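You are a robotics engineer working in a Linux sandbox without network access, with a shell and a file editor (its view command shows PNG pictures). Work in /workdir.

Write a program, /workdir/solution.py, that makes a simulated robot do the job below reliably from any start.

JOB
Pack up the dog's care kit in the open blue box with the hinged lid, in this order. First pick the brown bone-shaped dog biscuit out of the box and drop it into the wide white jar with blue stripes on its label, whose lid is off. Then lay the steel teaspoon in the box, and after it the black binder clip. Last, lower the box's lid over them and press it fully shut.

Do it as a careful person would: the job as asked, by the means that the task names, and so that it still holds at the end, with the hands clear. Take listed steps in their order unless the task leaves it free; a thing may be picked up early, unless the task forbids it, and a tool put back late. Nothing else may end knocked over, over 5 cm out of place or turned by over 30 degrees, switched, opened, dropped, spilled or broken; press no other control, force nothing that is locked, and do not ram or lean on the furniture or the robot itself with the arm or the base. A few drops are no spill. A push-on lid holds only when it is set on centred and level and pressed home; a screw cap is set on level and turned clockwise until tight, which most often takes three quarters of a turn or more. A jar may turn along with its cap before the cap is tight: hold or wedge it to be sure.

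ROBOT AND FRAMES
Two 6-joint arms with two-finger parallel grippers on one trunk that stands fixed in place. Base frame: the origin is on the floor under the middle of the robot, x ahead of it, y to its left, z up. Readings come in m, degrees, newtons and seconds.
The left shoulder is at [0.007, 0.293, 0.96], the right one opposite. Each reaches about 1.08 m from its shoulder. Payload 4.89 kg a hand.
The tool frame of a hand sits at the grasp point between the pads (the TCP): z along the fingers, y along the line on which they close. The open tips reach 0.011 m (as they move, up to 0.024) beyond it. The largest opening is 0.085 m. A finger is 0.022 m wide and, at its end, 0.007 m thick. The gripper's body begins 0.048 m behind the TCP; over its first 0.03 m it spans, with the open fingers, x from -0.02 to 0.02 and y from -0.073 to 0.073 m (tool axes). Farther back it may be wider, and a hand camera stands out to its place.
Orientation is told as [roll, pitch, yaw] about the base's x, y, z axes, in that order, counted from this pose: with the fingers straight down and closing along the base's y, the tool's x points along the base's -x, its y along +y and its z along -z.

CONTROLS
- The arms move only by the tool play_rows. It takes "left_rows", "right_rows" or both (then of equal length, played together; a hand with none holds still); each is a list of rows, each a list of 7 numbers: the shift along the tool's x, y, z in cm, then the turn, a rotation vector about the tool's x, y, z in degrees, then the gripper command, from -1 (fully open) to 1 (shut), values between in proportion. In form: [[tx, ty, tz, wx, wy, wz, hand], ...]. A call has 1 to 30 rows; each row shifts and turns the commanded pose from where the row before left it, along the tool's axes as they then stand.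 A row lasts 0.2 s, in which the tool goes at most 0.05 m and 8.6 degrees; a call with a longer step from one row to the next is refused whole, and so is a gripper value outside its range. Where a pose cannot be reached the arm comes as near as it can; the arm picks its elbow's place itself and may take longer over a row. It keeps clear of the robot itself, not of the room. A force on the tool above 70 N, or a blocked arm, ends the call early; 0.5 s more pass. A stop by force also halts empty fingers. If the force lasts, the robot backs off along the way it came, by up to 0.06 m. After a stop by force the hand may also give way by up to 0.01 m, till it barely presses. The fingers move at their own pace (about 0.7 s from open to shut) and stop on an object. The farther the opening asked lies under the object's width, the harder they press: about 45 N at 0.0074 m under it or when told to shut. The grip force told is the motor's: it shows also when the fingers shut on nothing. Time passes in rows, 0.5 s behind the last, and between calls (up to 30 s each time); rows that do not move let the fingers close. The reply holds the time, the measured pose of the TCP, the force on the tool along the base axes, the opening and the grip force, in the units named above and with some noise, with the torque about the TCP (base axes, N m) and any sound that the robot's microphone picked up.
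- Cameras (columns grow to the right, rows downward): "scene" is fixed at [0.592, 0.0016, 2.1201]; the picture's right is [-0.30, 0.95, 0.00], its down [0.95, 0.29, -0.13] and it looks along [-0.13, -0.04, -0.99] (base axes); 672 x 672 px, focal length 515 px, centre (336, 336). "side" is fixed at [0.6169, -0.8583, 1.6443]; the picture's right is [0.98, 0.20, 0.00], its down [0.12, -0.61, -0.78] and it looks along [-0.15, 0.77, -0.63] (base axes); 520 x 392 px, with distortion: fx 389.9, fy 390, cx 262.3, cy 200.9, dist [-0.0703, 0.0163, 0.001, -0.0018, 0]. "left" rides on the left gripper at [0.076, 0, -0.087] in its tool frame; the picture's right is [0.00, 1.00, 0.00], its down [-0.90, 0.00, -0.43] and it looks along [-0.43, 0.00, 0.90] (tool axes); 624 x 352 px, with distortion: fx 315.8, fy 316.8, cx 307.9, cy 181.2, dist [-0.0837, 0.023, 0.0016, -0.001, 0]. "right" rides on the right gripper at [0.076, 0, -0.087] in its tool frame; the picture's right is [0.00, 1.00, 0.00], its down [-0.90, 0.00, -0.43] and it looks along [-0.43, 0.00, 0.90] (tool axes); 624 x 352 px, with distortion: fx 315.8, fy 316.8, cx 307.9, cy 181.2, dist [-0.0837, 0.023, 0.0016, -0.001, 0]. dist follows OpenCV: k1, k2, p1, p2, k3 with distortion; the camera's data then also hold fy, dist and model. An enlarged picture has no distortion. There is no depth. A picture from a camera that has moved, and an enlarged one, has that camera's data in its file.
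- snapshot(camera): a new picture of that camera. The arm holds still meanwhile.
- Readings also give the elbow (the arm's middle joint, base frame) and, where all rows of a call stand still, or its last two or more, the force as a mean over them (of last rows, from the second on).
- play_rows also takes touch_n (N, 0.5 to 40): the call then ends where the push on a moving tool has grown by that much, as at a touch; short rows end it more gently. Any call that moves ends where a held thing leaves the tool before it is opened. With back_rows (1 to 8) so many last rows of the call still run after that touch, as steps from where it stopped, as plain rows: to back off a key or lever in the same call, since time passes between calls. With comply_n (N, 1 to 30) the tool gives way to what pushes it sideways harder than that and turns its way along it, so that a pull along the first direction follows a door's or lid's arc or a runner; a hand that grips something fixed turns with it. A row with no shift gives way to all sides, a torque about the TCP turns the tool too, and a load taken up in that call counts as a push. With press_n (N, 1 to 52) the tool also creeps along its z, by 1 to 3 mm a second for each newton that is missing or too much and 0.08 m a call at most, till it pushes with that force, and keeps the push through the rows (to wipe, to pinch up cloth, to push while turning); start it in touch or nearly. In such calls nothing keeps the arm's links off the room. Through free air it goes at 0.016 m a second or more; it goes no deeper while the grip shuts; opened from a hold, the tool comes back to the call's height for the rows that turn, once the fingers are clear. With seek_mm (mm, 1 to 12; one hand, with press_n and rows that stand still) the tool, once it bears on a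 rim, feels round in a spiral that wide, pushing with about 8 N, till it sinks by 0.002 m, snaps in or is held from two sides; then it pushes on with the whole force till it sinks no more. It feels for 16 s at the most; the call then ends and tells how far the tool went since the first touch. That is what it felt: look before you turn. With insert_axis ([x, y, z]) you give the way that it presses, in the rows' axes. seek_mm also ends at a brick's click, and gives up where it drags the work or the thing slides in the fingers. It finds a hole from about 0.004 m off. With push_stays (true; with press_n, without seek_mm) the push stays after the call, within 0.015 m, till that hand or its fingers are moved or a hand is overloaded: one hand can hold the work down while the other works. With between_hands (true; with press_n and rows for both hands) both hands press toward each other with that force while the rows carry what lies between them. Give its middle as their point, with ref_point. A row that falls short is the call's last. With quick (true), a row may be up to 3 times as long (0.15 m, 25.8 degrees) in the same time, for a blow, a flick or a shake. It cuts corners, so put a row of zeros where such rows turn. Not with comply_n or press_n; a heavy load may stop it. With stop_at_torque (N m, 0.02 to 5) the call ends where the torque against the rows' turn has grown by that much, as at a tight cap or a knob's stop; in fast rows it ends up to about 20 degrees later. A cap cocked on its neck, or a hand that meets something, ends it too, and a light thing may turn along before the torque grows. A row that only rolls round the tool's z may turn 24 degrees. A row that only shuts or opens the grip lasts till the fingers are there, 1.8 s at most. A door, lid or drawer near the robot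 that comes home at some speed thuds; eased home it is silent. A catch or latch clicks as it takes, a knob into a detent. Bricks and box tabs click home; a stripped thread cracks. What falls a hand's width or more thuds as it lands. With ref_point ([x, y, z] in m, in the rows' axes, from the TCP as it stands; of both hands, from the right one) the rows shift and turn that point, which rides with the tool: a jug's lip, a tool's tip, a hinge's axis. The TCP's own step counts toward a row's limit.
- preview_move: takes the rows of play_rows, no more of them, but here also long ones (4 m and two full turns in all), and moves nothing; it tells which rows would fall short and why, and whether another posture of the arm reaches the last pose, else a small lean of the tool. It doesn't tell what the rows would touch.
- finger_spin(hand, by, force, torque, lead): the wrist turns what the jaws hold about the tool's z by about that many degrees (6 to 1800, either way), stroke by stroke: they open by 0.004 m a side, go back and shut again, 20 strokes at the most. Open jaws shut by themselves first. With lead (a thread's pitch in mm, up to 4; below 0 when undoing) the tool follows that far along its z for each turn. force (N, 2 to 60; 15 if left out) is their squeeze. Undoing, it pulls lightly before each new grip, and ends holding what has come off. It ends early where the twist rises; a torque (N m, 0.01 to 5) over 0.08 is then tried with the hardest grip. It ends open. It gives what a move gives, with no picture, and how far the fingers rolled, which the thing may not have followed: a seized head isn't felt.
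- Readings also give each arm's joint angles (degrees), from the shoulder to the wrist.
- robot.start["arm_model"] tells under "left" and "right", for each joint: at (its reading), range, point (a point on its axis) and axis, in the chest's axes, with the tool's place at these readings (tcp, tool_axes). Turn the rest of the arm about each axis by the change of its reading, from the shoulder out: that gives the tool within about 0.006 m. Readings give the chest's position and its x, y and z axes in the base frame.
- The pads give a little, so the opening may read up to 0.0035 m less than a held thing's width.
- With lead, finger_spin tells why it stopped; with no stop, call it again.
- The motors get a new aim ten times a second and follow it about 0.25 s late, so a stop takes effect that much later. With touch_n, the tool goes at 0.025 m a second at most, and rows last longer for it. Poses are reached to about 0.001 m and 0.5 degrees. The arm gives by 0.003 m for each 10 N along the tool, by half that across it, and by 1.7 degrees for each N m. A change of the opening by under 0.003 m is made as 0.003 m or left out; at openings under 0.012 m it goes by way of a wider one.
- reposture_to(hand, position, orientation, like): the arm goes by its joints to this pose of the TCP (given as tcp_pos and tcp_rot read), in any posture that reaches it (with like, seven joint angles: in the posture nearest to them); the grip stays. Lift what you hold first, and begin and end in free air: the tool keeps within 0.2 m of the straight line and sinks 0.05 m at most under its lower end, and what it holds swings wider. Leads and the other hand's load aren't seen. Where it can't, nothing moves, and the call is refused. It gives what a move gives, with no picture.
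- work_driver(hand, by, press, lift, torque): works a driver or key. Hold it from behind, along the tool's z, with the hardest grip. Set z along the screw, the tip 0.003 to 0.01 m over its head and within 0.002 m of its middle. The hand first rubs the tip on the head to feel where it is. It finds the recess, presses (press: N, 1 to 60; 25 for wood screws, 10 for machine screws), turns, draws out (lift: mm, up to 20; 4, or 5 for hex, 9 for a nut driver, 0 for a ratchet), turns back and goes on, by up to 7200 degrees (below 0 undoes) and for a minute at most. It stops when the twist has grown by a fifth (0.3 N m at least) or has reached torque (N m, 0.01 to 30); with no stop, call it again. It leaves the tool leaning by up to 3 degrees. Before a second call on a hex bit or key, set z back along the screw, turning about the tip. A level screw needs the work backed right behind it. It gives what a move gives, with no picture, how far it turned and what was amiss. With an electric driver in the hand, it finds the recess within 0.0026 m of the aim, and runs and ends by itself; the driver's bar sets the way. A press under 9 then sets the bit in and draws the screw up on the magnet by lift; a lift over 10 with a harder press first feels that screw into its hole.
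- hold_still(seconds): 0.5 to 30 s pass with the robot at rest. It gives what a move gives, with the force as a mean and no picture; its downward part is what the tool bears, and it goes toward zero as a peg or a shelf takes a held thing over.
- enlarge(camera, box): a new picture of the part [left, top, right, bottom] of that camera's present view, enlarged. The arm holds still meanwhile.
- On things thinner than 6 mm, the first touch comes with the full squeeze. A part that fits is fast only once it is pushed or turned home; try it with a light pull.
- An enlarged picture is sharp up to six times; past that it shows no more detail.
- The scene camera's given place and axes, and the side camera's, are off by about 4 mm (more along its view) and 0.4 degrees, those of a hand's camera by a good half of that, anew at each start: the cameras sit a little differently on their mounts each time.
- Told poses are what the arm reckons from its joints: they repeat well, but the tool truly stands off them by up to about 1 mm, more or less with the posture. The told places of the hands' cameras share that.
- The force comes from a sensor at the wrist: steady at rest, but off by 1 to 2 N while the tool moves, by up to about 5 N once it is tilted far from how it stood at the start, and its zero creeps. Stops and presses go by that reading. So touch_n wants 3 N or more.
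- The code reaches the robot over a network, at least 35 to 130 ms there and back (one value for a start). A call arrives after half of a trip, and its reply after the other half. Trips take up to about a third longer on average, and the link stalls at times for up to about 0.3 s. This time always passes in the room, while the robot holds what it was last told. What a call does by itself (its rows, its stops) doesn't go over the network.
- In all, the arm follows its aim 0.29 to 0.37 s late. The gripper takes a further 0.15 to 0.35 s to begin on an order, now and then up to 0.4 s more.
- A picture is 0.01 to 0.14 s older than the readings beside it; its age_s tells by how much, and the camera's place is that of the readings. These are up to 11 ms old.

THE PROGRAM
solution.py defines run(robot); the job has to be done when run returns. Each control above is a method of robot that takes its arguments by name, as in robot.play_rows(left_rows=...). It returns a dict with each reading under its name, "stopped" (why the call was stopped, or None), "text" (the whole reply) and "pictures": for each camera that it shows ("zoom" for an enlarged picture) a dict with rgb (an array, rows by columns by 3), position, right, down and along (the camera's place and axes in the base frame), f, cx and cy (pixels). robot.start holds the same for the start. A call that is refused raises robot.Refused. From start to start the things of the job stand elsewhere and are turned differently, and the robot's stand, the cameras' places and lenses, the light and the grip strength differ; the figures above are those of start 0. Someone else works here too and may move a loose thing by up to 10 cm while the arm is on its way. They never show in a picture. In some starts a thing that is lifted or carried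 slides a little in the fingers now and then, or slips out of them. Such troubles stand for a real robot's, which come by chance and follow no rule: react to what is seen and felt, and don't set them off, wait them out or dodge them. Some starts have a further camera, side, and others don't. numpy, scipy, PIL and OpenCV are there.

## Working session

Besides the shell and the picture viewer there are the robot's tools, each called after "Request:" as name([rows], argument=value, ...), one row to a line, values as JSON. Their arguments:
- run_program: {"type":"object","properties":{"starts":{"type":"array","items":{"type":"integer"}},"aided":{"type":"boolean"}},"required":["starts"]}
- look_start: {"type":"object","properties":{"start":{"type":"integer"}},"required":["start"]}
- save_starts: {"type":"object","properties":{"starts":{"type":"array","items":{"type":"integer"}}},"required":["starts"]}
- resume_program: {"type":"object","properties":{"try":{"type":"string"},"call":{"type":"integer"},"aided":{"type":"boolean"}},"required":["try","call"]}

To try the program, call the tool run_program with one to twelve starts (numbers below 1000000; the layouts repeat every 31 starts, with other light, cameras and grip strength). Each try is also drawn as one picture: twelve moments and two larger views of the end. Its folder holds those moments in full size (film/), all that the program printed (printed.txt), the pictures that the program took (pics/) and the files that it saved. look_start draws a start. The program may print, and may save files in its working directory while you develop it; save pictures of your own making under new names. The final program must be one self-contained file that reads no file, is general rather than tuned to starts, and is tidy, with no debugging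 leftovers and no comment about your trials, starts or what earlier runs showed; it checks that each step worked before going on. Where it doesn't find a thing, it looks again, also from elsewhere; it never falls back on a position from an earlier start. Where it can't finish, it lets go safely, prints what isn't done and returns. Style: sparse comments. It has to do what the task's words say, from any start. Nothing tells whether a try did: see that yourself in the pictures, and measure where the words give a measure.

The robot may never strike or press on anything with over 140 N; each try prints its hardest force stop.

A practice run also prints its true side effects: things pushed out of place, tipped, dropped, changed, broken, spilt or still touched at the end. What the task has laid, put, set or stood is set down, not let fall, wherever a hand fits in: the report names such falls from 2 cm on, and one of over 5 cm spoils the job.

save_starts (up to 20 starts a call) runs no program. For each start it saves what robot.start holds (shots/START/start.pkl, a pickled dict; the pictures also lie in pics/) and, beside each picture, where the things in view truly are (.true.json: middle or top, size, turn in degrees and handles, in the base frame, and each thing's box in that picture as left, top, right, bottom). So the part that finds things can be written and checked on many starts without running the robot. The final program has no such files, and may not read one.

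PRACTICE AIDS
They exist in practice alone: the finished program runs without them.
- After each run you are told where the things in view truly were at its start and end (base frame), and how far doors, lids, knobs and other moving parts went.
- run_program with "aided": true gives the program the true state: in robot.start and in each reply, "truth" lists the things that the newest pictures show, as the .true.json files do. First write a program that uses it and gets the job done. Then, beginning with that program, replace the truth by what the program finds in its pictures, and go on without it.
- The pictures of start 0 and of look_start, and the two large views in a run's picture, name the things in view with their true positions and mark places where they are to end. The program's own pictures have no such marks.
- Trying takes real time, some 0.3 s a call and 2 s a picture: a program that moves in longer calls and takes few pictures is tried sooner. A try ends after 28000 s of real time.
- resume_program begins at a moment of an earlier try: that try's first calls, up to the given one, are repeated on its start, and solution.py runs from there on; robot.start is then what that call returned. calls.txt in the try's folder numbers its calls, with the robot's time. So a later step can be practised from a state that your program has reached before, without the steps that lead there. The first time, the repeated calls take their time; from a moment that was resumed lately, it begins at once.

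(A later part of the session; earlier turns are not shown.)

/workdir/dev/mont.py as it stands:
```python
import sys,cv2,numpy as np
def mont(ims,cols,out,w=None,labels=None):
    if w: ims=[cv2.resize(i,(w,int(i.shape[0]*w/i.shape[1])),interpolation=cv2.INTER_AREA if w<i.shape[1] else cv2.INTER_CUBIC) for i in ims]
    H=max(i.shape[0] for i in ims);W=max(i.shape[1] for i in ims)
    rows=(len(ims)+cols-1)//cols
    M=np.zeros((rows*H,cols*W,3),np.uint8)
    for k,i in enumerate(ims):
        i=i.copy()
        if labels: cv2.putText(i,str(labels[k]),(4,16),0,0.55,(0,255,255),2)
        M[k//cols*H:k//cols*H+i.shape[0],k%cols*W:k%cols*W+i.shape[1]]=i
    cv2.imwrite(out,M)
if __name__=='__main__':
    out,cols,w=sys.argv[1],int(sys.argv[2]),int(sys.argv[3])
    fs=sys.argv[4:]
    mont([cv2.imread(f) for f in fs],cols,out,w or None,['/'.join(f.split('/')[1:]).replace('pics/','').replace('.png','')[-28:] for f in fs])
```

```bash
cd /workdir; cat src/e_scene.py src/f_hand.py
```

```text
@dataclass(frozen=True)
class Hold:
    """How the hand stands to a thing: turn is its yaw less the thing's; it leans by pitch and roll."""
    thing: Thing
    offset: float
    turn: float
    width: float
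    opening: float
    pitch: float = 0
    roll: float = 0

    def corner(self):
        """How far the lowest corner of a leaning finger hangs under the middle of the tips."""
        return np.abs(np.sin(np.radians([self.pitch, self.roll]))) @ [0.011, self.opening / 2 + 0.007]

    def pose(self, spot, floor):
        """The hand's pose with its tips on the floor round the thing."""
        yaw = wrap(spot[2] + self.turn)
        lean = spin(0, 0, yaw) @ [self.roll, self.pitch, 0]
        pose = np.array([*spot[:2] + self.offset * heading(spot[2]), floor + self.corner(), *lean[:2], yaw])
        pose[:3] -= axes_of(pose)[:, 2] * tip_reach(self.opening)
        return pose

    def spot(self, pose):
        """Where the held thing is, and the height of its underside."""
        tips = pose[:3] + axes_of(pose)[:, 2] * tip_reach(self.opening)
        yaw = pose[5] - self.turn
        return np.array([*tips[:2] - self.offset * heading(yaw), yaw]), tips[2] - self.corner()


class Scene:
    """What is known of the counter: the box, the spots of the other things, and the space seen to be empty."""

    def __init__(self, box, views):
        self.box, self.spots = box, {}
        ground = np.mgrid[0.2:1.1:0.005, -0.8:0.8:0.01, box.z:box.z + 0.5][..., 0].transpose(1, 2, 0)
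        bare = np.max([view.sample(view.bare(), ground) for view in views], 0) > 0.5
        bare = ndimage.binary_opening(bare, np.ones((8, 1)))
        fronts = ground[bare.argmax(0), 0, 0][bare.any(0)]
        self.edge = min(np.median(fronts) if len(fronts) else np.inf, box.x - 0.07)
        self.cells = np.moveaxis(np.mgrid[self.edge + 0.02:self.edge + 0.6:0.01, -0.8:0.8:0.01,
                                          box.z + 0.01:box.z + 0.195:0.01], 0, -1)
        self.empty = np.zeros(self.cells.shape[:3], bool)
        for view in views:
            self.carve(view)

    def carve(self, view):
        rows = self.cells.reshape(len(self.cells), -1, 3)
        self.empty |= view.sample(view.bare(), rows).reshape(self.empty.shape) > 0.9

    def seen_low(self, xy):
        """Whether nothing tall can stand at these places."""
        index = np.moveaxis((xy - self.cells[0, 0, 0, :2]) / 0.01, -1, 0)
        return ndimage.map_coordinates(self.empty[..., :10].any(2), index, order=0, mode="nearest")

    def move_box(self, box):
        """What lies in the box goes with it when it has been moved."""
        old, self.box = self.box, box
        if not box.stands_at(old):
            for thing, spot in self.spots.items():
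                if old.contains(spot):
                    self.spots[thing] = np.array([*box.place(np.r_[old.local(spot), 0])[:2], spot[2] + box.yaw - old.yaw])

    def floor(self, spot):
        return self.box.z + Box.FLOOR * self.box.contains(spot)

    def jar_surface(self):
        ring = rounded(JAR_RADIUS, JAR_RADIUS, JAR_RADIUS, 0)[::3]
        top = ring + [0, 0, JAR_HEIGHT]
        return np.r_[lofted(ring, top, 10), lofted(top * [0.2, 0.2, 1], top, 4)] + [*self.spots[JAR][:2], self.box.z]

    def obstacles(self, but=None):
        """Points on all that is in the way. Where a known thing stands, its model replaces the rough map."""
        known = {None: self.box.surface()}
        for thing, spot in self.spots.items():
            if thing is JAR:
                known[thing] = self.jar_surface()
            else:
                flat = thing.footprint(spot)
                known[thing] = np.c_[flat, np.full(len(flat), self.floor(spot) + 0.7 * thing.extent[3])]
        columns = self.cells[:, :, 0, :2]
        near = cKDTree(np.concatenate(list(known.values()))[:, :2]).query(columns, distance_upper_bound=0.03)[0]
        filled = np.logical_and.accumulate(~self.empty, 2)
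        filled &= (np.isinf(near) & ~self.box.contains(columns) & filled[..., 2])[..., None]
        filled &= ndimage.binary_opening(filled, np.ones((2, 2, 1)))
        skin = filled & ~ndimage.binary_erosion(filled)
        return cKDTree(np.concatenate([self.cells[skin]] + [p for k, p in known.items() if k is None or k is not but]))

    def spot_in(self, view, thing, centre, half, shunned=()):
        """Looks for a thing round centre, on the counter and in the box: score and spot."""
        def allowed(xy):
            fresh = np.all([np.linalg.norm(xy - s[:2], axis=-1) > 0.03 for s in shunned], 0)
            return (xy[..., 0] > self.edge - 0.01) & fresh

        if thing is JAR:
            return locate_jar(view, centre, half, self.box.z, allowed)
        drop = [np.array(list(product((self.edge - 0.12, self.edge + 0.012), (y, y + 0.05), (self.box.z,))))
                for y in np.arange(-0.8, 0.8, 0.05)]
        hidden = self.box.solids(0.007) + drop + ([self.jar_surface()] if JAR in self.spots else [])
        z = self.box.z + thing.extent[3] / 2
        view = view.without([piece for other, spot in self.spots.items() if other not in (thing, JAR)
                             for piece in other.solids(spot, self.floor(spot))])
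        found = [locate(view.without(hidden), thing, centre, half, z,
                        lambda xy: allowed(xy) * np.where(self.seen_low(xy), 1, 0.75), False)]
        inner = self.box.middle
        if np.all(np.abs(inner - centre[:2]) < np.add(half, 0.1)):
            found.append(locate(view.within(self.box.solids(-0.006)[:1]), thing, inner, 0.1, z + Box.FLOOR, lambda xy: (
                allowed(xy) & self.box.contains(xy) & np.all(np.abs(xy - centre[:2]) <= half, -1)), True))
        return max(found, key=lambda pair: pair[0])


class Planner:
    """Chooses poses and ways for one hand that keep clear of all but the named thing, and within reach."""

    def __init__(self, scene, hand, but=None):
        self.scene, self.hand, self.obstacles = scene, hand, scene.obstacles(but)

    def crowding(self, pose, opening, margin, load=None):
        """0 while the hand and its load keep the margin, 1 at a touch, more in a collision."""
        axes = axes_of(pose)
        points = self.obstacles.data[self.obstacles.query_ball_point(pose[:3] - 0.06 * axes[:, 2], 0.125 + margin)]
        gaps = [block_gap((points - pose[:3]) @ axes, finger_blocks(opening) + WRIST_BLOCKS),
                spare_reach(self.hand.side, pose)]
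        # Wall cupboards hang over the back of a counter, and the wrist stands 0.3 m over the TCP.
        wrist = pose[:3] - 0.3 * axes[:, 2]
        gaps.append(max(self.scene.edge + 0.32 - wrist[0], self.scene.box.z + 0.46 - wrist[2]))
        if load:
            spot, bottom = load.spot(pose)
            gaps.append(0.7 * block_gap((points - [*spot[:2], bottom]) @ spin(0, 0, spot[2]),
                                        [(*load.thing.extent[:3], -0.003, load.thing.extent[3])]))
        return np.sum(np.maximum(1 - np.array(gaps) / margin, 0) ** 3)

    def route(self, goal):
        """The way to the goal that keeps clear, is short, and carries a load low."""
        start, opening = self.hand.pose, self.hand.read("opening")
        front = min(start[0], goal[0], self.scene.edge + 0.12)
        bends = [[], [(goal[0], start[1])], [(start[0], goal[1])], [(front, start[1]), (front, goal[1])]]
        heights = [*np.arange(min(start[2], goal[2]), self.scene.box.z + 0.28, 0.015), max(start[2], goal[2])]
        ways = [[start, goal]]
        for bend, z in product(bends, heights):
            places = [start[:2], *bend, goal[:2]]
            turns = np.linspace(start[3:], goal[3:], len(places))
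            ways.append([start, *(np.array([*xy, z, *t]) for xy, t in zip(places, turns)), goal])
        options = [(np.linalg.norm(np.diff(way, axis=0)[:, :3], axis=1).sum(), way) for way in ways]
        return cheapest(options, lambda way: (
            self.crowding(pose, opening, 0.02, self.hand.hold) for pose in along_way(way, 0.012)))[1:]

    def vantage(self, point, yaw=0, rises=(0.14, 0.19, 0.25)):
        """A pose from which the hand's camera sees the point."""
        options = []
        for rise, turned, lean in product(rises, (yaw, 0, 45, -45, 90, -90), (0, 12, 24)):
            pose = np.array([*point, 0, -lean, turned])
            pose[:3] -= axes_of(pose)[:, 2] * rise
            options.append((3 * rise + 0.01 * lean + 0.001 * abs(turned - yaw), pose))
        pose = cheapest(options, lambda pose: [self.crowding(pose, max(FORK, self.hand.asked), 0.02)], limit=1)
        if pose is None:
            raise Trouble("there is no room for the hand to look")
        return pose

    def descent(self, hold, spot, load=None, above=0.0):
        pose = hold.pose(spot, self.scene.floor(spot) + above)
        return (self.crowding(raised(pose, rise), hold.opening, 0.012, load) / 2 for rise in (0, 0.02, HOVER))

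    def rate(self, hold, spot):
        """A cost for leaning and for turning the hand far."""
        yaw = wrap(spot[2] + hold.turn)
        cost = 0.004 * (abs(hold.pitch) + abs(hold.roll)) + 0.0005 * abs(yaw - self.hand.pose[5])
        return cost if abs(yaw) <= MAX_YAW else np.inf

    def hold(self, thing, spot):
        """The plainest hold for which the hand fits in, if any."""
        options = []
        for (rank, (offset, width)), turn, slack, pitch in product(
                enumerate(thing.grips), (0, 180), (0.017, 0.011), (0, 8, -8, 16, -16)):
            hold = Hold(thing, offset, turn, width, width + slack, pitch)
            options.append((0.04 * rank + 0.1 * (slack < 0.017) + self.rate(hold, spot), hold))
        return cheapest(options, lambda hold: self.descent(hold, spot), limit=0.2)

    def drag(self, thing, spot):
        """The poses from and to which the shut tips, set on a hemmed-in thing, slide it to where it can be taken."""
        box, (offset, width), height = self.scene.box, thing.grips[0], thing.extent[3]
        hold = Hold(thing, offset, 180 * (abs(wrap(spot[2])) > 90), width, width + 0.025)
        goals = [(far, spot + [*far * heading(way), 0]) for far in (0.02, 0.035, 0.05) for way in range(0, 360, 30)]
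        goal = cheapest([(far, goal) for far, goal in goals if box.contains(goal) == box.contains(spot)
                         and goal[0] > min(spot[0], self.scene.edge + 0.06)],
                        lambda goal: self.descent(hold, goal, hold), limit=0.5)
        presses = [Hold(thing, offset, turn, 0, 0, *lean) for turn in range(0, 360, 90)
                   for lean in product((0, 12, -12), repeat=2)]
        press = cheapest([(self.rate(press, spot), press) for press in presses],
                         lambda press: self.descent(press, spot, above=height), limit=0.5)
        if goal is None or press is None:
            raise Trouble(f"there is no room for the hand at the {thing.name}")
        return [press.pose(place, self.scene.floor(spot) + height) for place in (spot, goal)]

    def berth(self):
        """A free spot in the box for the held thing, toward the front so that room is left."""
        box, hold, options = self.scene.box, self.hand.hold, []
        middle = sum(hold.thing.extent[:2]) / 2
        for x, y, yaw in product(np.arange(-0.03, 0.031, 0.006), (0, 0.02, -0.02, 0.04, -0.04),
                                 box.yaw + np.arange(0, 360, 90)):
            spot = np.array([*box.place(np.array([x, y, 0]))[:2] - middle * heading(yaw), yaw])
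            if box.contains(hold.thing.footprint(spot)).all():
                options.append((5 * abs(x + 0.03) + 3 * abs(y) + self.rate(hold, spot), spot))
        opened = replace(hold, opening=hold.width + 0.009)
        return cheapest(options, lambda spot: self.descent(opened, spot, opened))

    def jar_pose(self):
        """A pose with the held biscuit in the middle of the jar's mouth."""
        jar, options = self.scene.spots[JAR], []
        for yaw, lean in product(range(-120, 121, 30), (0, 10)):
            hold = replace(self.hand.hold, pitch=-lean * heading(yaw)[0], roll=-lean * heading(yaw)[1])
            pose = hold.pose(np.array([*jar[:2], yaw - hold.turn]), self.scene.box.z + JAR_HEIGHT - 0.028)
            options.append((0.001 * abs(yaw) + 0.02 * lean, pose))
        return cheapest(options, lambda pose: (
            self.crowding(raised(pose, rise), self.hand.hold.opening + 0.008, 0.02) for rise in (0, 0.035, 0.07)))


class Hand:
    def __init__(self, robot, side):
        self.robot, self.side = robot, side
        self.reading = robot.start
        self.asked = FULL_OPENING
        self.white = None
        self.hold = None
        self.home = np.array([0.42, 0.35 * SIDES[side], 1.27, 0, -15, 0])

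    def read(self, name):
        return self.reading[f"{self.side}_{name}"]

    @property
    def pose(self):
        axes = Rotation.from_euler("xyz", self.read("tcp_rot"), degrees=True).as_matrix() @ DOWN
        return pose_of(self.read("tcp_pos"), axes)

    def holding(self):
        return self.read("opening") > 0.001 and self.read("grip_force") > 1.2

    def send(self, steps, **options):
        rows = [[*map(float, step), 1 - 2 * self.asked / FULL_OPENING] for step in steps]
        try:
            self.reading = self.robot.play_rows(**{f"{self.side}_rows": rows}, **options)
        except self.robot.Refused as refusal:
            raise Trouble(f"a move was refused: {refusal}")
        return self.reading["stopped"] or ""

    def play(self, steps, **options):
        """Plays rows with the present grip; tells whether a touch ended them."""
        for first in range(0, len(steps), 30):
            stopped = self.send(steps[first:first + 30], **options)
            if self.hold and ("left the tool" in stopped or not self.holding()):
                lost, self.hold = self.hold, None
                raise Slip(lost.thing, lost.spot(self.pose)[0])
            if "as much as was asked" in stopped:
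                return True
            if stopped:
                self.send([[0, 0, -0.5, 0, 0, 0]] * 8)
                raise Trouble(stopped)
        return False

    def move(self, poses, step=0.04, **options):
        way = [self.pose]
        way += along_way(way + list(poses), step)
        touched = self.play([[*100 * (b[:3] - a[:3]) @ axes_of(a),
                              *Rotation.from_matrix(axes_of(a).T @ axes_of(b)).as_rotvec(degrees=True)]
                             for a, b in zip(way, way[1:])], **options)
        if not touched and np.linalg.norm(self.pose[:3] - way[-1][:3]) > 0.02:
            raise Trouble("the hand fell short of its goal")
        return touched

    def feel_to(self, pose, beyond, force=3.5):
        """Goes down to a pose and on by beyond, slowly at the end, till it touches; tells whether it did."""
        return (self.move([raised(pose, 0.02)], 0.005, touch_n=force)
                or self.move([raised(pose, -beyond)], 0.0012, touch_n=force))

    def rise(self, by, step=0.01):
        self.move([raised(self.pose, by)], step)

    def grip(self, opening):
        self.asked = float(np.clip(opening, 0, FULL_OPENING))
        self.play([np.zeros(6)])

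    def release(self, opening):
        self.hold = None
        self.grip(opening)

    def close_on(self, hold):
        """A brittle thing is squeezed only a little under its width, harder only if it bears too lightly."""
        for under in (0.002, 0.003, 0.004) if hold.thing.brittle else (hold.width,):
            if self.asked < hold.width:
                self.grip(hold.width + 0.005)
            self.grip(hold.width - under)
            self.play(np.zeros((3, 6)))
            if self.read("grip_force") > 4.5:
                break
        if not self.holding():
            self.grip(hold.opening)
            raise Trouble(f"the fingers closed beside the {hold.thing.name}")
        self.hold = replace(hold, opening=self.read("opening"))

    def look(self):
        view = View(self.robot.snapshot(camera=self.side)["pictures"][self.side], self.white)
        self.white = view.white
        return view.without_fingers(self.pose, self.read("opening"))
```

```bash
cd /workdir; cat src/g_job.py; cat dev/debug.py
```

```text
class Job:
    def __init__(self, robot):
        self.robot = robot
        self.hands = {side: Hand(robot, side) for side in SIDES}
        self.scene = None
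        self.origin = None

    def other(self, hand):
        return self.hands["right" if hand.side == "left" else "left"]

    def loaded_hand(self):
        return next((hand for hand in self.hands.values() if hand.hold), None)

    def travel(self, hand, goal, opening=None):
        """Takes a clear way to the goal, after the other hand has made room."""
        other = self.other(hand)
        if goal is not hand.home and not other.hold:
            self.travel(other, other.home)
        if opening is not None and opening < hand.asked:
            hand.grip(opening)
        if not np.allclose(hand.pose, goal, atol=[0.0012] * 3 + [1] * 3):
            way = Planner(self.scene, hand).route(goal) if self.scene else [goal]
            hand.move(way, 0.025 if hand.hold else 0.04)
        if opening is not None and opening > hand.asked:
            hand.grip(opening)

    def look(self, hand):
        view = hand.look()
        if self.scene:
            self.scene.carve(view)
        return view

    def view_of(self, hand, spot):
        point = [*spot[:2], self.scene.floor(spot)]
        self.travel(hand, Planner(self.scene, hand).vantage(point), FORK)
        return self.look(hand)

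    def survey(self):
        views = []
        for inward in (0, 0.15, 0.25, -0.15):
            for hand in self.hands.values():
                self.travel(hand, hand.home - [0, inward * SIDES[hand.side], 0, 0, 0, 0] if inward else hand.home)
                views.append(self.look(hand))
            box = discover_box(views[-2:])
            if box and self.scene:
                self.scene.move_box(replace(box, z=self.scene.box.z))
                return
            if box:
                self.scene = Scene(box, views)
                self.scene.spots[BISCUIT] = np.array([box.x, box.y, 0])
                return
        raise Trouble("the blue box was not found")

    def seen_box(self, hand, view):
        """The box as the hand's view and the waiting hand's show it."""
        aside = self.look(self.other(hand)).without_hand(hand.pose, hand.read("opening"))
        box, overlap = fit_box([view, aside], self.scene.box)
        if overlap < 0.8:
            self.survey()
            raise Trouble("the box is not as it was")
        return box

    def view_box(self, hand):
        view = self.view_of(hand, self.scene.box.middle)
        self.scene.move_box(self.seen_box(hand, view))
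        return view

    def lookouts(self, hand):
        """Views of the counter from more and more places."""
        self.travel(hand, hand.home)
        yield self.look(hand)
        yield View(self.robot.snapshot(camera="scene")["pictures"]["scene"])
        for looker in (hand, self.other(hand)):
            side = SIDES[looker.side]
            for x, y, yaw in ((0.46, 0.08, 0), (0.56, 0.25, 0), (0.5, 0.55, 0), (0.56, 0.1, -60), (0.56, 0.3, 70)):
                self.travel(looker, np.array([x, side * y, 1.23, 0, -18, side * yaw]))
                yield self.look(looker)

    def search(self, thing, hand, shunned=()):
        """A thing counts as found where two views agree on it."""
        scene, views, candidates, best = self.scene, [], [], (0, None)
        scene.spots.pop(thing, None)
        for view in self.lookouts(hand):
            views.append(view)
            score, spot = scene.spot_in(view, thing, np.array([scene.edge + 0.2, 0]), (0.21, 0.7), shunned)
            if score > 0.3:
                candidates.append((spot, {len(views) - 1: score}))
            for spot, scores in candidates:
                for index in set(range(len(views))) - set(scores):
                    scores[index] = scene.spot_in(views[index], thing, spot, 0.016)[0]
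                best = max(best, (sum(sorted(scores.values())[-2:]) / 2, spot), key=lambda pair: pair[0])
            if best[0] > max(0.62 - 0.04 * len(views), 0.4):
                break
        if best[0] < 0.35:
            raise Trouble(f"the {getattr(thing, 'name', thing)} was not found")
        scene.spots[thing] = best[1]
        return best[1]

    def sight(self, view, thing, spot):
        """The thing's spot in a close view, or None."""
        score, seen = self.scene.spot_in(view, thing, spot, 0.12)
        if score < (0.55 if thing is JAR else thing.least_score):
            return None
        self.scene.spots[thing] = seen
        return seen

    def find(self, thing, hand):
        """Looks closely where the thing was last, else searches. Gives the hand that is to take it, and its spot."""
        scene, shunned = self.scene, []
        spot = scene.spots.get(thing)
        for _ in range(3):
            if spot is None:
                spot = self.search(thing, hand, shunned)
                shunned.append(spot)
            looker = hand if scene.box.contains(spot) else self.hands["left" if spot[1] > scene.box.y - 0.12 else "right"]
            spot = self.sight(self.view_of(looker, spot), thing, spot)
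            if spot is not None:
                return looker, spot
        del scene.spots[thing]
        raise Trouble(f"the {thing.name} was not found")

    def drag(self, thing, hand):
        """Slides a thing away from what hems it in."""
        hand, spot = self.find(thing, hand)
        start, end = Planner(self.scene, hand, thing).drag(thing, spot)
        self.travel(hand, raised(start, HOVER), 0)
        if hand.feel_to(start, 0.009, 3):
            hand.move([hand.pose + end - start], 0.003, press_n=3)
        hand.rise(HOVER)

    def pick(self, thing, hand, spot):
        scene = self.scene
        for _ in range(6):
            hold = Planner(scene, hand, thing).hold(thing, spot)
            if hold is None:
                self.drag(thing, hand)
                hand, spot = self.find(thing, hand)
                continue
            self.travel(hand, raised(hold.pose(spot, scene.floor(spot)), HOVER), hold.opening)
            before, spot = spot, self.sight(self.look(hand), thing, spot)
            if spot is None:
                raise Trouble(f"the {thing.name} is no longer under the hand")
            if np.linalg.norm(spot[:2] - before[:2]) < 0.008 and abs(wrap(spot[2] - before[2], 180)) < 10:
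                break
        else:
            raise Trouble(f"the {thing.name} was not seen lying still and free")
        hold = replace(hold, turn=hold.turn + 180 * (abs(wrap(spot[2] - before[2])) > 90))
        pose = hold.pose(spot, scene.floor(spot))
        hand.move([raised(pose, HOVER - 0.005)], 0.02)
        touched = hand.feel_to(pose, 0.012)
        high = hand.pose[2] - pose[2]
        hand.rise(0.0015 + tip_reach(hold.width) - tip_reach(hold.opening))
        if not touched or high > 0.011 or scene.spot_in(self.look(hand), thing, spot, 0.012)[0] < 0.15:
            raise Trouble(f"the fingers did not come down round the {thing.name}")
        hand.close_on(hold)
        scene.box.z += high
        self.origin = scene.spots.pop(thing)
        hand.rise(0.025)
        return hand

    def check_load(self, hand, view):
        """Corrects the hold by how far the thing is seen to have slid along its length."""
        hold = hand.hold
        spot, bottom = hold.spot(hand.pose)
        ahead, aside = heading(spot[2]), heading(spot[2] + 90)
        score, seen = match(view, hold.thing, spot, 0.03, bottom + hold.thing.extent[3] / 2, 0.001, [spot[2]],
                            lambda xy: np.abs((xy - spot[:2]) @ aside) < 0.005)
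        if score > 0.25:
            hand.hold = replace(hold, offset=hold.offset - (seen - spot)[:2] @ ahead)

    def drop_in_jar(self, hand):
        scene = self.scene
        for _ in range(5):
            before = scene.spots[JAR] if JAR in scene.spots else self.search(JAR, self.other(hand))
            self.travel(hand, raised(Planner(scene, hand, JAR).jar_pose(), 0.065))
            view = self.look(hand)
            self.check_load(hand, view)
            if self.sight(view, JAR, before) is None:
                del scene.spots[JAR]
            elif np.linalg.norm(scene.spots[JAR] - before) < 0.012:
                pose = Planner(scene, hand, JAR).jar_pose()
                self.travel(hand, raised(pose, 0.05))
                if not hand.move([pose], 0.004, touch_n=3.5):
                    break
                hand.rise(0.04)
        else:
            raise Trouble("the biscuit did not go into the jar's mouth")
        hand.release(hand.hold.width + 0.007)
        hand.play(np.zeros((3, 6)))
        hand.rise(0.06)
        scene.spots[BISCUIT] = scene.spots[JAR]

    def in_jar(self, hand):
        """Looks into the jar from two sides for something brown on its floor."""
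        scene = self.scene
        for yaw in (0, 100):
            mouth = [*scene.spots[JAR][:2], scene.box.z + JAR_HEIGHT]
            self.travel(hand, Planner(scene, hand).vantage(mouth, yaw, rises=(0.085, 0.12)), FORK)
            view = self.look(hand)
            if self.sight(view, JAR, scene.spots[JAR]) is None:
                self.search(JAR, hand)
                continue
            inside = view.within([rounded(0.038, 0.038, 0.038, 0) + [*scene.spots[JAR][:2], mouth[2]]])
            rgb, valid, _ = inside.plan(scene.spots[JAR], 0.07, scene.box.z + 0.012, 0.002)
            if ndimage.binary_opening(valid & (brownness(rgb, 0.002) > 0.6), iterations=2).sum() * 0.002 ** 2 > 2e-4:
                return True
        return False

    def move_biscuit(self):
        scene, hand = self.scene, self.loaded_hand()
        if not hand:
            hand = self.hands["right"]
            if JAR not in scene.spots:
                self.search(JAR, hand)
            last = scene.spots.get(BISCUIT, scene.spots[JAR])
            if np.linalg.norm((last - scene.spots[JAR])[:2]) < 0.1 and self.in_jar(hand):
                scene.spots.pop(BISCUIT, None)
                return
            hand = self.pick(BISCUIT, *self.find(BISCUIT, hand))
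        self.drop_in_jar(hand)
        if not self.in_jar(hand):
            raise Trouble("the biscuit is not seen in the jar")
        del scene.spots[BISCUIT]

    def lay_in_box(self, hand):
        scene = self.scene
        for _ in range(4):
            spot = Planner(scene, hand).berth()
            self.travel(hand, raised(hand.hold.pose(spot, scene.floor(spot)), 0.06))
            view = self.look(hand)
            self.check_load(hand, view)
            before = scene.box
            scene.move_box(self.seen_box(hand, view))
            if not scene.box.stands_at(before):
                continue
            spot = Planner(scene, hand).berth()
            pose = hand.hold.pose(spot, scene.floor(spot))
            self.travel(hand, raised(pose, 0.055))
            hand.feel_to(pose, 0.01)
            if hand.pose[2] - pose[2] > 0.006:
                hand.move([pose], 0.002, touch_n=7)
            if hand.pose[2] - pose[2] < 0.016:
                break
            hand.rise(0.03)
        else:
            raise Trouble(f"the {hand.hold.thing.name} did not reach the floor of the box")
        hand.rise(0.001)
        scene.spots[hand.hold.thing] = spot
        hand.release(hand.hold.width + 0.009)
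        hand.rise(0.05)

    def strays(self, hand, things):
        """Those of the things that are not seen lying wholly in the box."""
        view = self.view_box(hand)
        spots = {thing: self.sight(view, thing, self.scene.box.middle) for thing in things}
        return [thing for thing, spot in spots.items()
                if spot is None or not self.scene.box.contains(thing.footprint(spot)).all()]

    def pack(self, *things):
        """Lays the last of the things in the box, and again any other that is no longer in it."""
        thing = things[-1]
        for _ in range(3):
            hand = self.loaded_hand() or self.pick(thing, *self.find(thing, self.hands["left"]))
            self.lay_in_box(hand)
            strays = self.strays(hand, things)
            if not strays:
                return
            thing = strays[0]
            print(f"Trying again: the {thing.name} is not seen in the box")
        raise Trouble(f"the {thing.name} is not seen in the box")

    def fork(self, hand, angle, back=0.0):
        """The open hand astride the lid's front edge: one finger pushes the lid, the other catches it."""
        box = self.scene.box
        lean = np.clip(90 - angle, 12, 50)
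        (cos, sin), (lean_cos, lean_sin) = heading(angle), heading(lean)
        along, across = np.array([lean_sin, 0, -lean_cos]), np.array([lean_cos, 0, lean_sin])
        point = (Box.HINGE + Box.LIP * np.array([-cos, 0, sin])
                 + across * (FORK / 2 - np.interp(angle, (20, 70, 100), (0.001, 0.01, 0.02)))
                 + along * (np.interp(angle, (10, 60, 100), (0.013, 0.03, 0.035)) - tip_reach(FORK) - back))
        return np.array([*box.place(point), *-lean * heading(box.yaw + 90), box.yaw - 90 * SIDES[hand.side]])

    def lower_lid(self, hand):
        box = self.scene.box
        self.travel(hand, self.fork(hand, box.angle, 0.06), 0.078)
        if not self.seen_box(hand, self.look(hand)).stands_at(box):
            raise Trouble("the box has moved")
        if hand.move([self.fork(hand, box.angle)], 0.005, touch_n=4):
            hand.move([self.fork(hand, box.angle, 0.06)], 0.01)
            raise Trouble("a finger came down on the lid")
        hand.grip(FORK)
        hand.move([self.fork(hand, angle) for angle in np.linspace(box.angle, 7, 50)[1:]])
        box.angle = 3
        hand.move([self.fork(hand, 7, 0.03)], 0.003)
        hand.move([self.fork(hand, 7, 0.08)], 0.02)

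    def touch_lid(self, hand, x):
        box = self.scene.box
        pose = np.array([*box.place(np.array([x, 0, Box.TOP + tip_reach(0)])), 0, 0, box.yaw])
        self.travel(hand, raised(pose, 0.035), 0)
        if not hand.feel_to(pose, 0.01, 4):
            raise Trouble("the lid was not felt")
        return hand.pose[2]

    def press_lid(self, hand):
        """Presses over the catch, harder and harder till it clicks; then the lid has to lie level."""
        self.touch_lid(hand, -0.045)
        for force in (10, 17, 25, 34, 43, 52):
            if "click" in hand.reading["text"]:
                break
            hand.play(np.zeros((6, 6)), press_n=force)
        hand.rise(0.015, 0.003)
        gape = self.touch_lid(hand, -0.045) - self.touch_lid(hand, 0.035)
        hand.rise(0.04)
        if gape > 0.002:
            raise Trouble(f"the lid's front stands {1000 * gape:.0f} mm high")

    def shut_lid(self):
        self.survey()
        hand = self.hands["left" if self.scene.box.y > 0 else "right"]
        if self.scene.box.angle > 45:
            self.view_box(hand)
            self.lower_lid(hand)
        self.view_box(hand)
        self.press_lid(hand)

    def clear_hands(self):
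        """Puts back what is still held and parks both hands."""
        hand = self.loaded_hand()
        if hand:
            pose = hand.hold.pose(self.origin, self.scene.floor(self.origin))
            self.travel(hand, raised(pose, HOVER))
            hand.feel_to(pose, 0.01)
            hand.release(hand.hold.width + 0.01)
            hand.rise(HOVER)
        for hand in self.hands.values():
            self.travel(hand, hand.home)

    def attempt(self, step):
        """Repeats a step that runs into trouble; tells whether it was done in the end."""
        for _ in range(ATTEMPTS):
            try:
                step()
                return True
            except Trouble as trouble:
                if isinstance(trouble, Slip):
                    self.scene.spots[trouble.thing] = trouble.spot
                print(f"Trouble: {trouble}.")
        return False


def run(robot):
    job = Job(robot)
    steps = {"find the box": job.survey,
             "drop the biscuit into the jar": job.move_biscuit,
             "lay the spoon in the box": lambda: job.pack(SPOON),
             "lay the clip in the box": lambda: job.pack(SPOON, CLIP),
             "shut the lid": job.shut_lid}
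    undone = list(dropwhile(lambda name: job.attempt(steps[name]), steps))
    if not job.attempt(job.clear_hands):
        undone.append("clear the hands")
    print(f"Not done: {', '.join(undone)}." if undone else
          "Done: the biscuit is in the jar, the spoon and the clip are in the box, and its lid is shut.")


# ---- debug wrapper (development only)
import time as _t, pickle as _pk, functools as _ft
_LOG=open('log.txt','w'); _D=[]; _JOB=[]
def _n(x):
    x=float(x); return ('%.0f'%x if abs(x)>=10 or x==int(x) else '%.1f'%x if abs(x)>1.6 else ('%.4f'%x).replace('0.','.',1) if abs(x)<1 else '%.4f'%x)
def _f(x):
    if isinstance(x,np.ndarray): return '['+' '.join(_n(v) if i<(3 if len(x)==6 else 2) else '%.0f'%v if len(x)==6 or abs(v)>1.6 else _n(v) for i,v in enumerate(x))+']'
    if isinstance(x,(float,np.floating)): return _n(x)
    if isinstance(x,Thing): return x.name
    if isinstance(x,Hand): return x.side[0].upper()
    if isinstance(x,View): return 'v%s'%getattr(x,'id','')
    if isinstance(x,Hold): return 'Hold(off %.3f t%d op %.3f p%d r%d)'%(x.offset,x.turn,x.opening,x.pitch,x.roll)
    if isinstance(x,Box): return 'Box(%.4f %.4f %.4f %.1f %.1f)'%(x.x,x.y,x.z,x.yaw,x.angle)
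    if isinstance(x,(tuple,list)): return '('+','.join(map(_f,x))+')'
    if callable(x): return 'fn'
    return str(x)
def _now(): return max(h.reading['time'] for h in _JOB[0].hands.values()) if _JOB else 0
def _log(*a):
    _LOG.write('%.0f '%_now()+' '.join(map(_f,a))+'\n');_LOG.flush()
def _trace(owner,name,extra=None,args=True):
    f=owner[name] if isinstance(owner,dict) else getattr(owner,name)
    @_ft.wraps(f)
    def g(*a,**k):
        t=_t.process_time()
        try: r=f(*a,**k)
        except Trouble as e:
            _log(name,'RAISED',str(e)[:70]);raise
        dt=_t.process_time()-t
        _log(name,*(a[0 if isinstance(owner,dict) else 1:] if args else ()),'>',r,*(extra(*a) if extra else ()),*(['[%.0fs]'%dt] if dt>1.5 else []))
        return r
    if isinstance(owner,dict): owner[name]=g
    else: setattr(owner,name,g)
_trace(Scene,'spot_in')
_PEN=[0]
_cheapest=cheapest
def cheapest(options,penalty,**k):
    r=_cheapest(options,penalty,**k);_PEN[0]=-1 if r is None else float(sum(penalty(r)));return r
for _k in 'route hold berth vantage jar_pose drag'.split(): _trace(Planner,_k,lambda *a:('pen','%.2f'%_PEN[0]),args=False)
_trace(globals(),'fit_box',args=False)
_hs=lambda h,*a:(h,h.pose,'op',h.read('opening'),h.read('grip_force'),'Fz',h.read('contact_force')[2],*[l for l in h.reading['text'].split('\n') if l.startswith('heard')])
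for _k in 'move grip'.split(): _trace(Hand,_k,_hs,args=_k=='grip')
for _k in 'in_jar drop_in_jar lay_in_box lower_lid press_lid touch_lid search strays'.split(): _trace(Job,_k)
_trace(Job,'pick',lambda j,*a:(j.scene.box,))
_trace(Job,'check_load',lambda j,h,v:(h.hold,))
_NAMES={'dog biscuit':'B','teaspoon':'S','bag clip':'C','chew jar':'J','lunch box':'X'}
def _keep(cam,v,h=None):
    R=_LAST[0];p=dict(R['pictures'][cam]);p['rgb']=cv2.imencode('.png',p['rgb'])[1];j=_JOB[0];sc=j.scene
    v.id=len(_D)
    _D.append(dict(cam=cam,pic=p,pose=h and h.pose,opening=h and h.read('opening'),white=v.white,time=_now(),truth=R.get('truth'),
        held=[x.hold.thing.name for x in j.hands.values() if x.hold],hands={s:(x.pose,x.read('opening')) for s,x in j.hands.items()},
        box=sc and (sc.box.x,sc.box.y,sc.box.z,sc.box.yaw,sc.box.angle),edge=sc and sc.edge,spots=sc and {getattr(k,'name',k):s for k,s in sc.spots.items()}))
    _log('LOOK',v.id,cam,*_changed(R))
_SEEN={}
def _changed(R):
    for t in R.get('truth') or []:
        if t['name'] in _NAMES and 'centre' in t:
            s='%s(%.3f %.3f %.3f %s %s)'%(_NAMES[t['name']],*t['centre'],t.get('yaw'),t.get('tilt'))
            if _SEEN.get(t['name'])!=s: _SEEN[t['name']]=s; yield s
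_look=Hand.look
def _l(h):
    v=_look(h);_keep(h.side,v,h);return v
Hand.look=_l
_lookouts=Job.lookouts
def _lo(j,h):
    for v in _lookouts(j,h):
        if not hasattr(v,'id'): _keep('scene',v)
        yield v
Job.lookouts=_lo
_play=Hand.play
def _p(h,steps,**k):
    r=_play(h,steps,**k)
    if 'press_n' in k: _log('press',k['press_n'],*_hs(h))
    return r
Hand.play=_p
_init=Job.__init__
def _i(j,r): _init(j,r);_JOB.append(j)
Job.__init__=_i
_run=run
_LAST=[None]
class _R:
    def __init__(s,r): s.r=r
    def __getattr__(s,n): return getattr(s.r,n)
    def snapshot(s,**k):
        _LAST[0]=s.r.snapshot(**k);return _LAST[0]
def run(robot):
    robot=_R(robot)
    try: _run(robot)
    finally: _pk.dump(_D,open('views.pkl','wb'))
```

```bash
cd /workdir; cat src/c_box.py src/d_things.py; cat build.sh; ls runs; cat dev/vw.py
```

```text
def rounded(half_x, half_y, radius, z):
    """Evenly spaced points on a level rectangle with round corners."""
    loop = np.array([(np.array([half_x, half_y]) - radius) * np.sign(heading(start + 45)) + radius * heading(start + a)
                     for start in range(0, 361, 90) for a in range(0, 91, 10)][:41])
    run = np.r_[0, np.cumsum(np.linalg.norm(np.diff(loop, axis=0), axis=1))]
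    stations = np.linspace(0, run[-1], 110, endpoint=False)
    return np.c_[np.interp(stations, run, loop[:, 0]), np.interp(stations, run, loop[:, 1]), np.full(110, z)]


def lofted(lower, upper, count):
    return np.linspace(lower, upper, count).reshape(-1, 3)


@dataclass
class Box:
    """The box's frame has its origin on the counter under its middle and x toward the hinge."""
    x: float
    y: float
    z: float
    yaw: float
    angle: float

    FLOOR, RIM, TOP = 0.004, 0.043, 0.0735
    HINGE = np.array([0.071, 0, 0.044])
    LIP = 0.147
    BASE = lofted(rounded(0.062, 0.097, 0.02, 0.004), rounded(0.068, 0.1035, 0.023, RIM), 6)
    LINING = lofted(rounded(0.058, 0.094, 0.018, 0.008), rounded(0.065, 0.1005, 0.02, RIM), 6)
    LID = lofted(rounded(0.068, 0.1035, 0.023, 0.045), rounded(0.063, 0.097, 0.02, 0.07), 4)
    LID_PLATE = np.mgrid[-0.055:0.06:0.01, -0.09:0.095:0.01, 0.068:0.069].reshape(3, -1).T
    TAB = np.mgrid[-0.076:-0.07:0.01, -0.03:0.035:0.006, 0.038:0.045:0.006].reshape(3, -1).T

    @property
    def middle(self):
        return np.array([self.x, self.y])

    def place(self, points):
        return points @ spin(0, 0, self.yaw).T + [self.x, self.y, self.z]

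    def local(self, xy):
        return (np.asarray(xy)[..., :2] - self.middle) @ spin(0, 0, self.yaw)[:2, :2]

    def contains(self, xy):
        return np.all(np.abs(self.local(xy)) < [0.066, 0.102], -1)

    def stands_at(self, other):
        return np.linalg.norm(self.middle - other.middle) < 0.012 and abs(self.yaw - other.yaw) < 6

    def swung(self, points):
        return self.place((points - self.HINGE) @ spin(0, self.angle, 0).T + self.HINGE)

    def solids(self, grown=0.0):
        scale = 1 + grown / np.array([0.068, 0.1035, np.inf])
        return [self.place(self.BASE * scale), self.swung(self.LID * scale)]

    def surface(self):
        return np.r_[self.place(np.r_[self.BASE, self.LINING, self.TAB]),
                     self.swung(np.r_[self.LID, self.LID_PLATE, self.TAB])]


FIELDS = dict(x=0.01, y=0.01, z=0.01, yaw=4, angle=8)


def fit_box(views, box, free=("x", "y", "yaw")):
    """Moves the named fields of the box till its silhouette covers the blue; gives it and the overlap."""
    scales = np.array([FIELDS[name] for name in free])
    start = np.array([getattr(box, name) for name in free])
    targets = []
    for view in views:
        patches, _ = ndimage.label(view.blue())
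        touched = np.unique(patches[view.silhouette(box.solids()) > 0.5])
        targets.append((view, ndimage.binary_fill_holes(np.isin(patches, touched[touched > 0])) * view.clear))

    def build(steps):
        return replace(box, **dict(zip(free, start + steps * scales)))

    def mismatch(steps):
        solids, overlaps = build(steps).solids(), []
        for view, blue in targets:
            shape = view.silhouette(solids) * view.clear
            common = np.vdot(shape, blue)
            overlaps.append(common / (shape.sum() + blue.sum() - common + 1))
        return -np.mean(overlaps)

    steps = np.zeros(len(free))
    for size in (1.5, 0.4):
        simplex = steps + size * np.r_[np.zeros((1, len(free))), np.eye(len(free))]
        best = minimize(mismatch, steps, method="Nelder-Mead",
                        options=dict(initial_simplex=simplex, xatol=0.02, fatol=1e-4, maxfev=250))
        steps = best.x
    return build(steps), -best.fun


def discover_box(views):
    """Finds the box with nothing known, from where the lines of sight to the largest blue patches meet."""
    normal, target, useful = np.zeros((3, 3)), np.zeros(3), []
    for view in views:
        patches, count = ndimage.label(ndimage.binary_closing(view.blue(), iterations=3))
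        sizes = np.bincount(patches.ravel())[1:]
        if count and sizes.max() > 2500:
            ray = view.ray(np.argwhere(patches == sizes.argmax() + 1).mean(0)[::-1])
            across = np.eye(3) - np.outer(ray, ray)
            normal, target, useful = normal + across, target + across @ view.origin, useful + [view]
    if len(useful) < 2:
        return None
    middle = np.linalg.lstsq(normal, target, rcond=None)[0]
    for yaw in (0, 45, -45, 90, -90):
        guesses = (Box(*middle[:2] - 0.04 * heading(yaw), middle[2] - 0.06, yaw, 100),
                   Box(*middle[:2], middle[2] - 0.04, yaw, 3))
        box = max((fit_box(useful, guess, FIELDS) for guess in guesses), key=lambda pair: pair[1])[0]
        box, overlap = fit_box(useful, box, FIELDS)
        if overlap > 0.88:
            return box
    return None


def brownness(rgb, step):
    return np.clip(((rgb[..., 0] - rgb[..., 2]) / (rgb[..., 0] + rgb[..., 2]) - 0.05) / 0.15, 0, 1)


def against_peak(strength, step, least):
    """Scales a map by its highest value nearby, so that soft shadows fade beside the thing that casts them."""
    peak = ndimage.uniform_filter(ndimage.maximum_filter(strength, int(0.03 / step)), int(0.008 / step))
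    return np.clip(strength / np.maximum(peak, least), 0, 1)


def against_ground(level, step):
    """A map less its median round each point, so that wide things and their edges vanish."""
    return level - cv2.medianBlur(np.uint8(level * 40), int(0.0375 / step) * 2 + 1) / np.float32(40)


def darkness(rgb, step):
    return np.minimum(1.25 * against_peak(-against_ground(np.log(rgb[..., 2]), step) - 0.1, step, 1.0), 1)


def detail(level, step):
    band = np.abs(ndimage.gaussian_filter(level, 0.0006 / step) - ndimage.gaussian_filter(level, 0.0018 / step))
    strength = ndimage.gaussian_filter(np.maximum(band - 0.006, 0), 0.0015 / step)
    return np.tanh(3 * against_peak(strength, step, 0.05))


def glitter(rgb, step):
    return detail(against_ground(np.log(rgb.mean(2) + 16), step), step)


def unlike_counter(rgb, valid, step):
    level = np.log(rgb.mean(2) + 16)
    odd = np.maximum(np.ptp(np.log(rgb + 16), axis=2) - 0.25, np.abs(level - np.median(level[valid])) - 0.6)
    return np.maximum(np.clip(odd / 0.2, 0, 1), detail(level, step))


def unlike_box(rgb, valid, step):
    blueness = (rgb[..., 2] - rgb[..., 0]) / (rgb[..., 2] + rgb[..., 0])
    grey = 1.3 - 1.6 * blueness / max(np.median(blueness[valid]), 0.2)
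    dark = -against_ground(np.log(rgb[..., 2]), step) / 0.5 - 0.6
    return np.clip(np.maximum(grey, dark), 0, 1)


def bar(a, b, start, end, half):
    """Signed distance from a rectangle that lies along the a axis."""
    along, across = np.maximum(start - a, a - end), np.abs(b) - half
    return np.hypot(np.maximum(along, 0), np.maximum(across, 0)) + np.minimum(np.maximum(along, across), 0)


def biscuit_shape(a, b):
    return [(np.minimum(bar(np.abs(a), b, 0.013, 0.029, 0.0135), bar(a, b, -0.028, 0.028, 0.008)), 1)]


def spoon_shape(a, b):
    return [(bar(a, b, -0.071, 0.03, 0.0055), 0.85), (0.018 * (np.hypot((a - 0.048) / 0.024, b / 0.016) - 1), 0.85)]


def clip_shape(a, b):
    return [(bar(a, b, -0.012, 0.012, 0.0165), 1), (bar(a, b, 0.012, 0.041, 0.008), 0.55)]


@dataclass(frozen=True)
class Thing:
    """A small thing; its yaw points to the spoon's bowl or the clip's wire handles."""
    name: str
    evidence: Callable
    shape: Callable
    extent: tuple       # from and to along its length, half width, height
    grips: tuple        # offset along its length, width between the pads
    least_score: float
    brittle: bool = False

    def footprint(self, spot):
        a, b = np.mgrid[-0.07:0.071:0.004, -0.016:0.017:0.004].reshape(2, -1)
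        inside = np.min([d for d, _ in self.shape(a, b)], 0) <= 0
        return spot[:2] + np.outer(a[inside], heading(spot[2])) + np.outer(b[inside], heading(spot[2] + 90))

    def solids(self, spot, floor):
        flat = self.footprint(spot)
        return [np.array([[*xy, floor + z] for xy in part for z in (0, self.extent[3])])
                for part in np.array_split(flat, 3)]


BISCUIT = Thing("biscuit", brownness, biscuit_shape, (-0.029, 0.029, 0.014, 0.012), ((0, 0.028),), 0.5, brittle=True)
SPOON = Thing("spoon", glitter, spoon_shape, (-0.07, 0.07, 0.015, 0.014),
              ((-0.008, 0.007), (0.006, 0.006), (-0.022, 0.008), (-0.036, 0.008)), 0.42)
CLIP = Thing("clip", darkness, clip_shape, (-0.012, 0.041, 0.016, 0.017), ((0, 0.032),), 0.48)


def match(view, thing, centre, half, z, step, yaws, allowed=None, boxed=False):
    """The best fit of the thing's outline, with calm ground round it, to a map of the view: score and spot."""
    reach = max(np.abs(thing.extent[:2])) + 0.022
    rgb, valid, points = view.plan(centre, np.add(half, reach), z, step)
    wanted = np.all(np.abs(points[..., :2] - centre[:2]) <= half, -1)
    if allowed:
        wanted = wanted * allowed(points[..., :2])
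    best = (0.0, None)
    if not (wanted.any() and valid.any()):
        return best
    evidence = np.float32(valid * (unlike_box(rgb, valid, step) if boxed else thing.evidence(rgb, step)))
    clutter = np.float32(np.where(valid, np.maximum(evidence, 0 if boxed else unlike_counter(rgb, valid, step)), 0.25))
    x, y = np.mgrid[-int(reach / step):int(reach / step) + 1, -int(reach / step):int(reach / step) + 1] * step

    def weigh(image, kernel):
        return cv2.filter2D(image, -1, np.float32(kernel), borderType=cv2.BORDER_CONSTANT)

    for yaw in yaws:
        c, s = heading(yaw)
        parts = thing.shape(c * x + s * y, c * y - s * x)
        model = np.max([level * np.clip(0.5 - d / 0.002, 0, 1) for d, level in parts], 0)
        distance = np.min([d for d, _ in parts], 0)
        ring = (distance > 0.007) & (distance < 0.022)
        fit = weigh(evidence, 2 * model) - weigh(evidence ** 2, distance < 0.006)
        score = (fit / np.sum(model ** 2) - weigh(clutter, ring / ring.sum())) * wanted
        peak = np.unravel_index(score.argmax(), score.shape)
        if score[peak] > best[0]:
            best = (float(score[peak]), np.array([*points[peak][:2], yaw]))
    return best


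def locate(view, thing, centre, half, z, allowed, boxed):
    score, spot = match(view, thing, centre, half, z, 0.002, range(-180, 180, 6), allowed, boxed)
    if score < 0.15:
        return score, spot
    return match(view, thing, spot, 0.006, z, 0.001, spot[2] + np.arange(-7.5, 8, 1.5), allowed, boxed)


JAR = "jar"
JAR_HEIGHT, JAR_RADIUS = 0.103, 0.052


def locate_jar(view, centre, half, counter, allowed=None):
    """The jar's mouth shows as a bright ring round a darker inside: score and spot."""
    step = 0.0015
    rgb, valid, points = view.plan(centre, np.add(half, 0.06), counter + JAR_HEIGHT, step)
    level = np.log(rgb.mean(2))
    total, count = np.zeros((2, *level.shape), np.float32)

    def shifted(image, offset):
        return cv2.warpAffine(image, np.array([[1, 0, -offset[1] / step], [0, 1, -offset[0] / step]]), level.shape[::-1])

    for angle in range(0, 360, 6):
        rim, inner, deep = (radius * heading(angle) for radius in (0.0435, 0.038, 0.02))
        seen = shifted(np.float32(valid), rim) * shifted(np.float32(valid), inner) > 0.99
        edge, depth = (shifted(level, rim) - shifted(level, at) for at in (inner, deep))
        total += seen * np.clip(np.minimum(edge / 0.4, depth / 0.4), -0.5, 1)
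        count += seen
    score = total / np.maximum(count, 36) * np.all(np.abs(points[..., :2] - centre[:2]) <= half, -1)
    if allowed:
        score *= allowed(points[..., :2])
    score = cv2.GaussianBlur(score, (0, 0), 1)
    peak = np.unravel_index(score.argmax(), score.shape)
    return float(score[peak]), np.array([*points[peak][:2], 0])
#!/bin/bash
# ./build.sh [extra dev files appended after the program]
cd /workdir; cat src/[a-g]_*.py > src/sol.py; cat src/sol.py "$@" > solution.py; python3 -m py_compile solution.py
003_start0
004_start0
004_start1
004_start2
004_start3
005_start0
005_start2
005_start3
005_start31
006_start0
007_start0
008_start32
008_start33
008_start35
008_start36
008_start37
008_start40
008_start42
008_start45
009_start32
009_start37
010_start32
011_start32
012_start32
013_start32
013_start34
013_start35
014_start31
014_start33
014_start36
014_start37
014_start38
014_start39
014_start40
014_start41
014_start42
014_start43
import sys,pickle,glob,cv2,numpy as np
sys.path[:0]=['/workdir/src','/workdir/dev']
from sol import *
from mont import mont
def load(run):
    d=pickle.load(open(glob.glob(f'/workdir/runs/{run}*/views.pkl')[0],'rb'))
    for e in d: e['pic']['rgb']=cv2.imdecode(e['pic']['rgb'],1)
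    return d
def view(e): 
    v=View(e['pic'],e['white'])
    return v.without_fingers(e['pose'],e['opening']) if e['cam'] in('left','right') else v
if __name__=='__main__':
    d=load(sys.argv[1]); ids=[int(a) for a in sys.argv[2].split(',')] if len(sys.argv)>2 else range(len(d))
    print(len(d))
    mont([d[i]['pic']['rgb'][...,::-1] for i in ids],int(sys.argv[3]) if len(sys.argv)>3 else 3,'/tmp/m.png',int(sys.argv[4]) if len(sys.argv)>4 else 480,[f"{i} {d[i]['cam']} t{d[i]['time']:.0f}" for i in ids])
```

```bash
cd /workdir; ls runs/014*; for d in runs/014_start39 runs/014_start43; do head -16 $d/calls.txt | cut -c1-120; done
```

```text
runs/014_start31:
calls.txt
film
film.png
log.txt
pics
printed.txt
solution.py
views.pkl

runs/014_start33:
calls.txt
film
film.png
log.txt
pics
printed.txt
solution.py
views.pkl

runs/014_start36:
calls.txt
film
film.png
log.txt
pics
printed.txt
solution.py
views.pkl

runs/014_start37:
calls.txt
film
film.png
log.txt
pics
printed.txt
solution.py
views.pkl

runs/014_start38:
calls.txt
film
film.png
log.txt
pics
printed.txt
solution.py
views.pkl

runs/014_start39:
calls.txt
film
film.png
log.txt
pics
printed.txt
solution.py
views.pkl

runs/014_start40:
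calls.txt
film
film.png
log.txt
pics
printed.txt
solution.py
views.pkl

runs/014_start41:
calls.txt
film
film.png
log.txt
pics
printed.txt
solution.py
views.pkl

runs/014_start42:
calls.txt
film
film.png
log.txt
pics
printed.txt
solution.py
views.pkl

runs/014_start43:
calls.txt
film
film.png
log.txt
pics
printed.txt
solution.py
views.pkl
1 1.7 s play_rows
2 1.8 s snapshot
3 3.7 s play_rows
4 3.8 s snapshot
5 5.2 s snapshot
6 6.2 s snapshot
7 8.3 s play_rows
8 11.4 s play_rows
9 11.5 s snapshot
10 13.7 s play_rows
11 14.8 s play_rows
12 14.9 s snapshot
13 16.8 s play_rows
14 16.8 s snapshot
15 20.7 s play_rows
16 22.0 s play_rows
1 2.1 s play_rows
2 2.2 s snapshot
3 3.5 s play_rows
4 3.6 s snapshot
5 5.1 s snapshot
6 6.2 s snapshot
7 8.5 s play_rows
8 12.3 s play_rows
9 12.4 s snapshot
10 15.2 s play_rows
11 16.3 s play_rows
12 16.4 s snapshot
13 18.3 s play_rows
14 19.6 s play_rows
15 19.7 s snapshot
16 22.2 s play_rows
```

Request:
resume_program(try="014_start39", call=13, aided=true)

```text
start 39: the program ran to its end; ended at 277 s after 140 calls; force stops 0; side effects: none; picture: runs/015_start39/film.png
truly, at the start (base frame, m): dog biscuit middle [0.62, -0.04, 0.925], turned 0.0 degrees; chew jar middle [0.586, -0.398, 0.966], turned -101.0 degrees; teaspoon middle [0.595, 0.169, 0.922], turned 89.0 degrees; lunch box top [0.62, -0.04, 0.919], turned -90.0 degrees; bag clip middle [0.491, 0.348, 0.923], turned 140.0 degrees; lunch box lid middle [0.732, -0.04, 1.025], turned to 105.0 degrees (shut 0.0, open 105.0); lunch box middle [0.62, -0.04, 0.936], turned -90.0 degrees
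truly, at the end (base frame, m): dog biscuit middle [0.585, -0.401, 0.925], turned 2.0 degrees; chew jar middle [0.586, -0.398, 0.966], turned -101.0 degrees; teaspoon middle [0.604, -0.04, 0.926], turned 90.0 degrees; lunch box top [0.621, -0.04, 0.919], turned -90.0 degrees; bag clip middle [0.641, -0.064, 0.927], turned 180.0 degrees; lunch box lid middle [0.618, -0.04, 0.982], turned to -0.0 degrees (shut 0.0, open 105.0)
truly, parts that move: lunch box lid turns from 0 (shut) to 105 (open) degrees: 105 at the start, -0 to 105 on the way, -0 at the end; pill drawer slides from 0 (shut) to 410 (open) mm: 0 at the start, 0 to 0 on the way, 0 at the end
Done: the biscuit is in the jar, the spoon and the clip are in the box, and its lid is shut.
```

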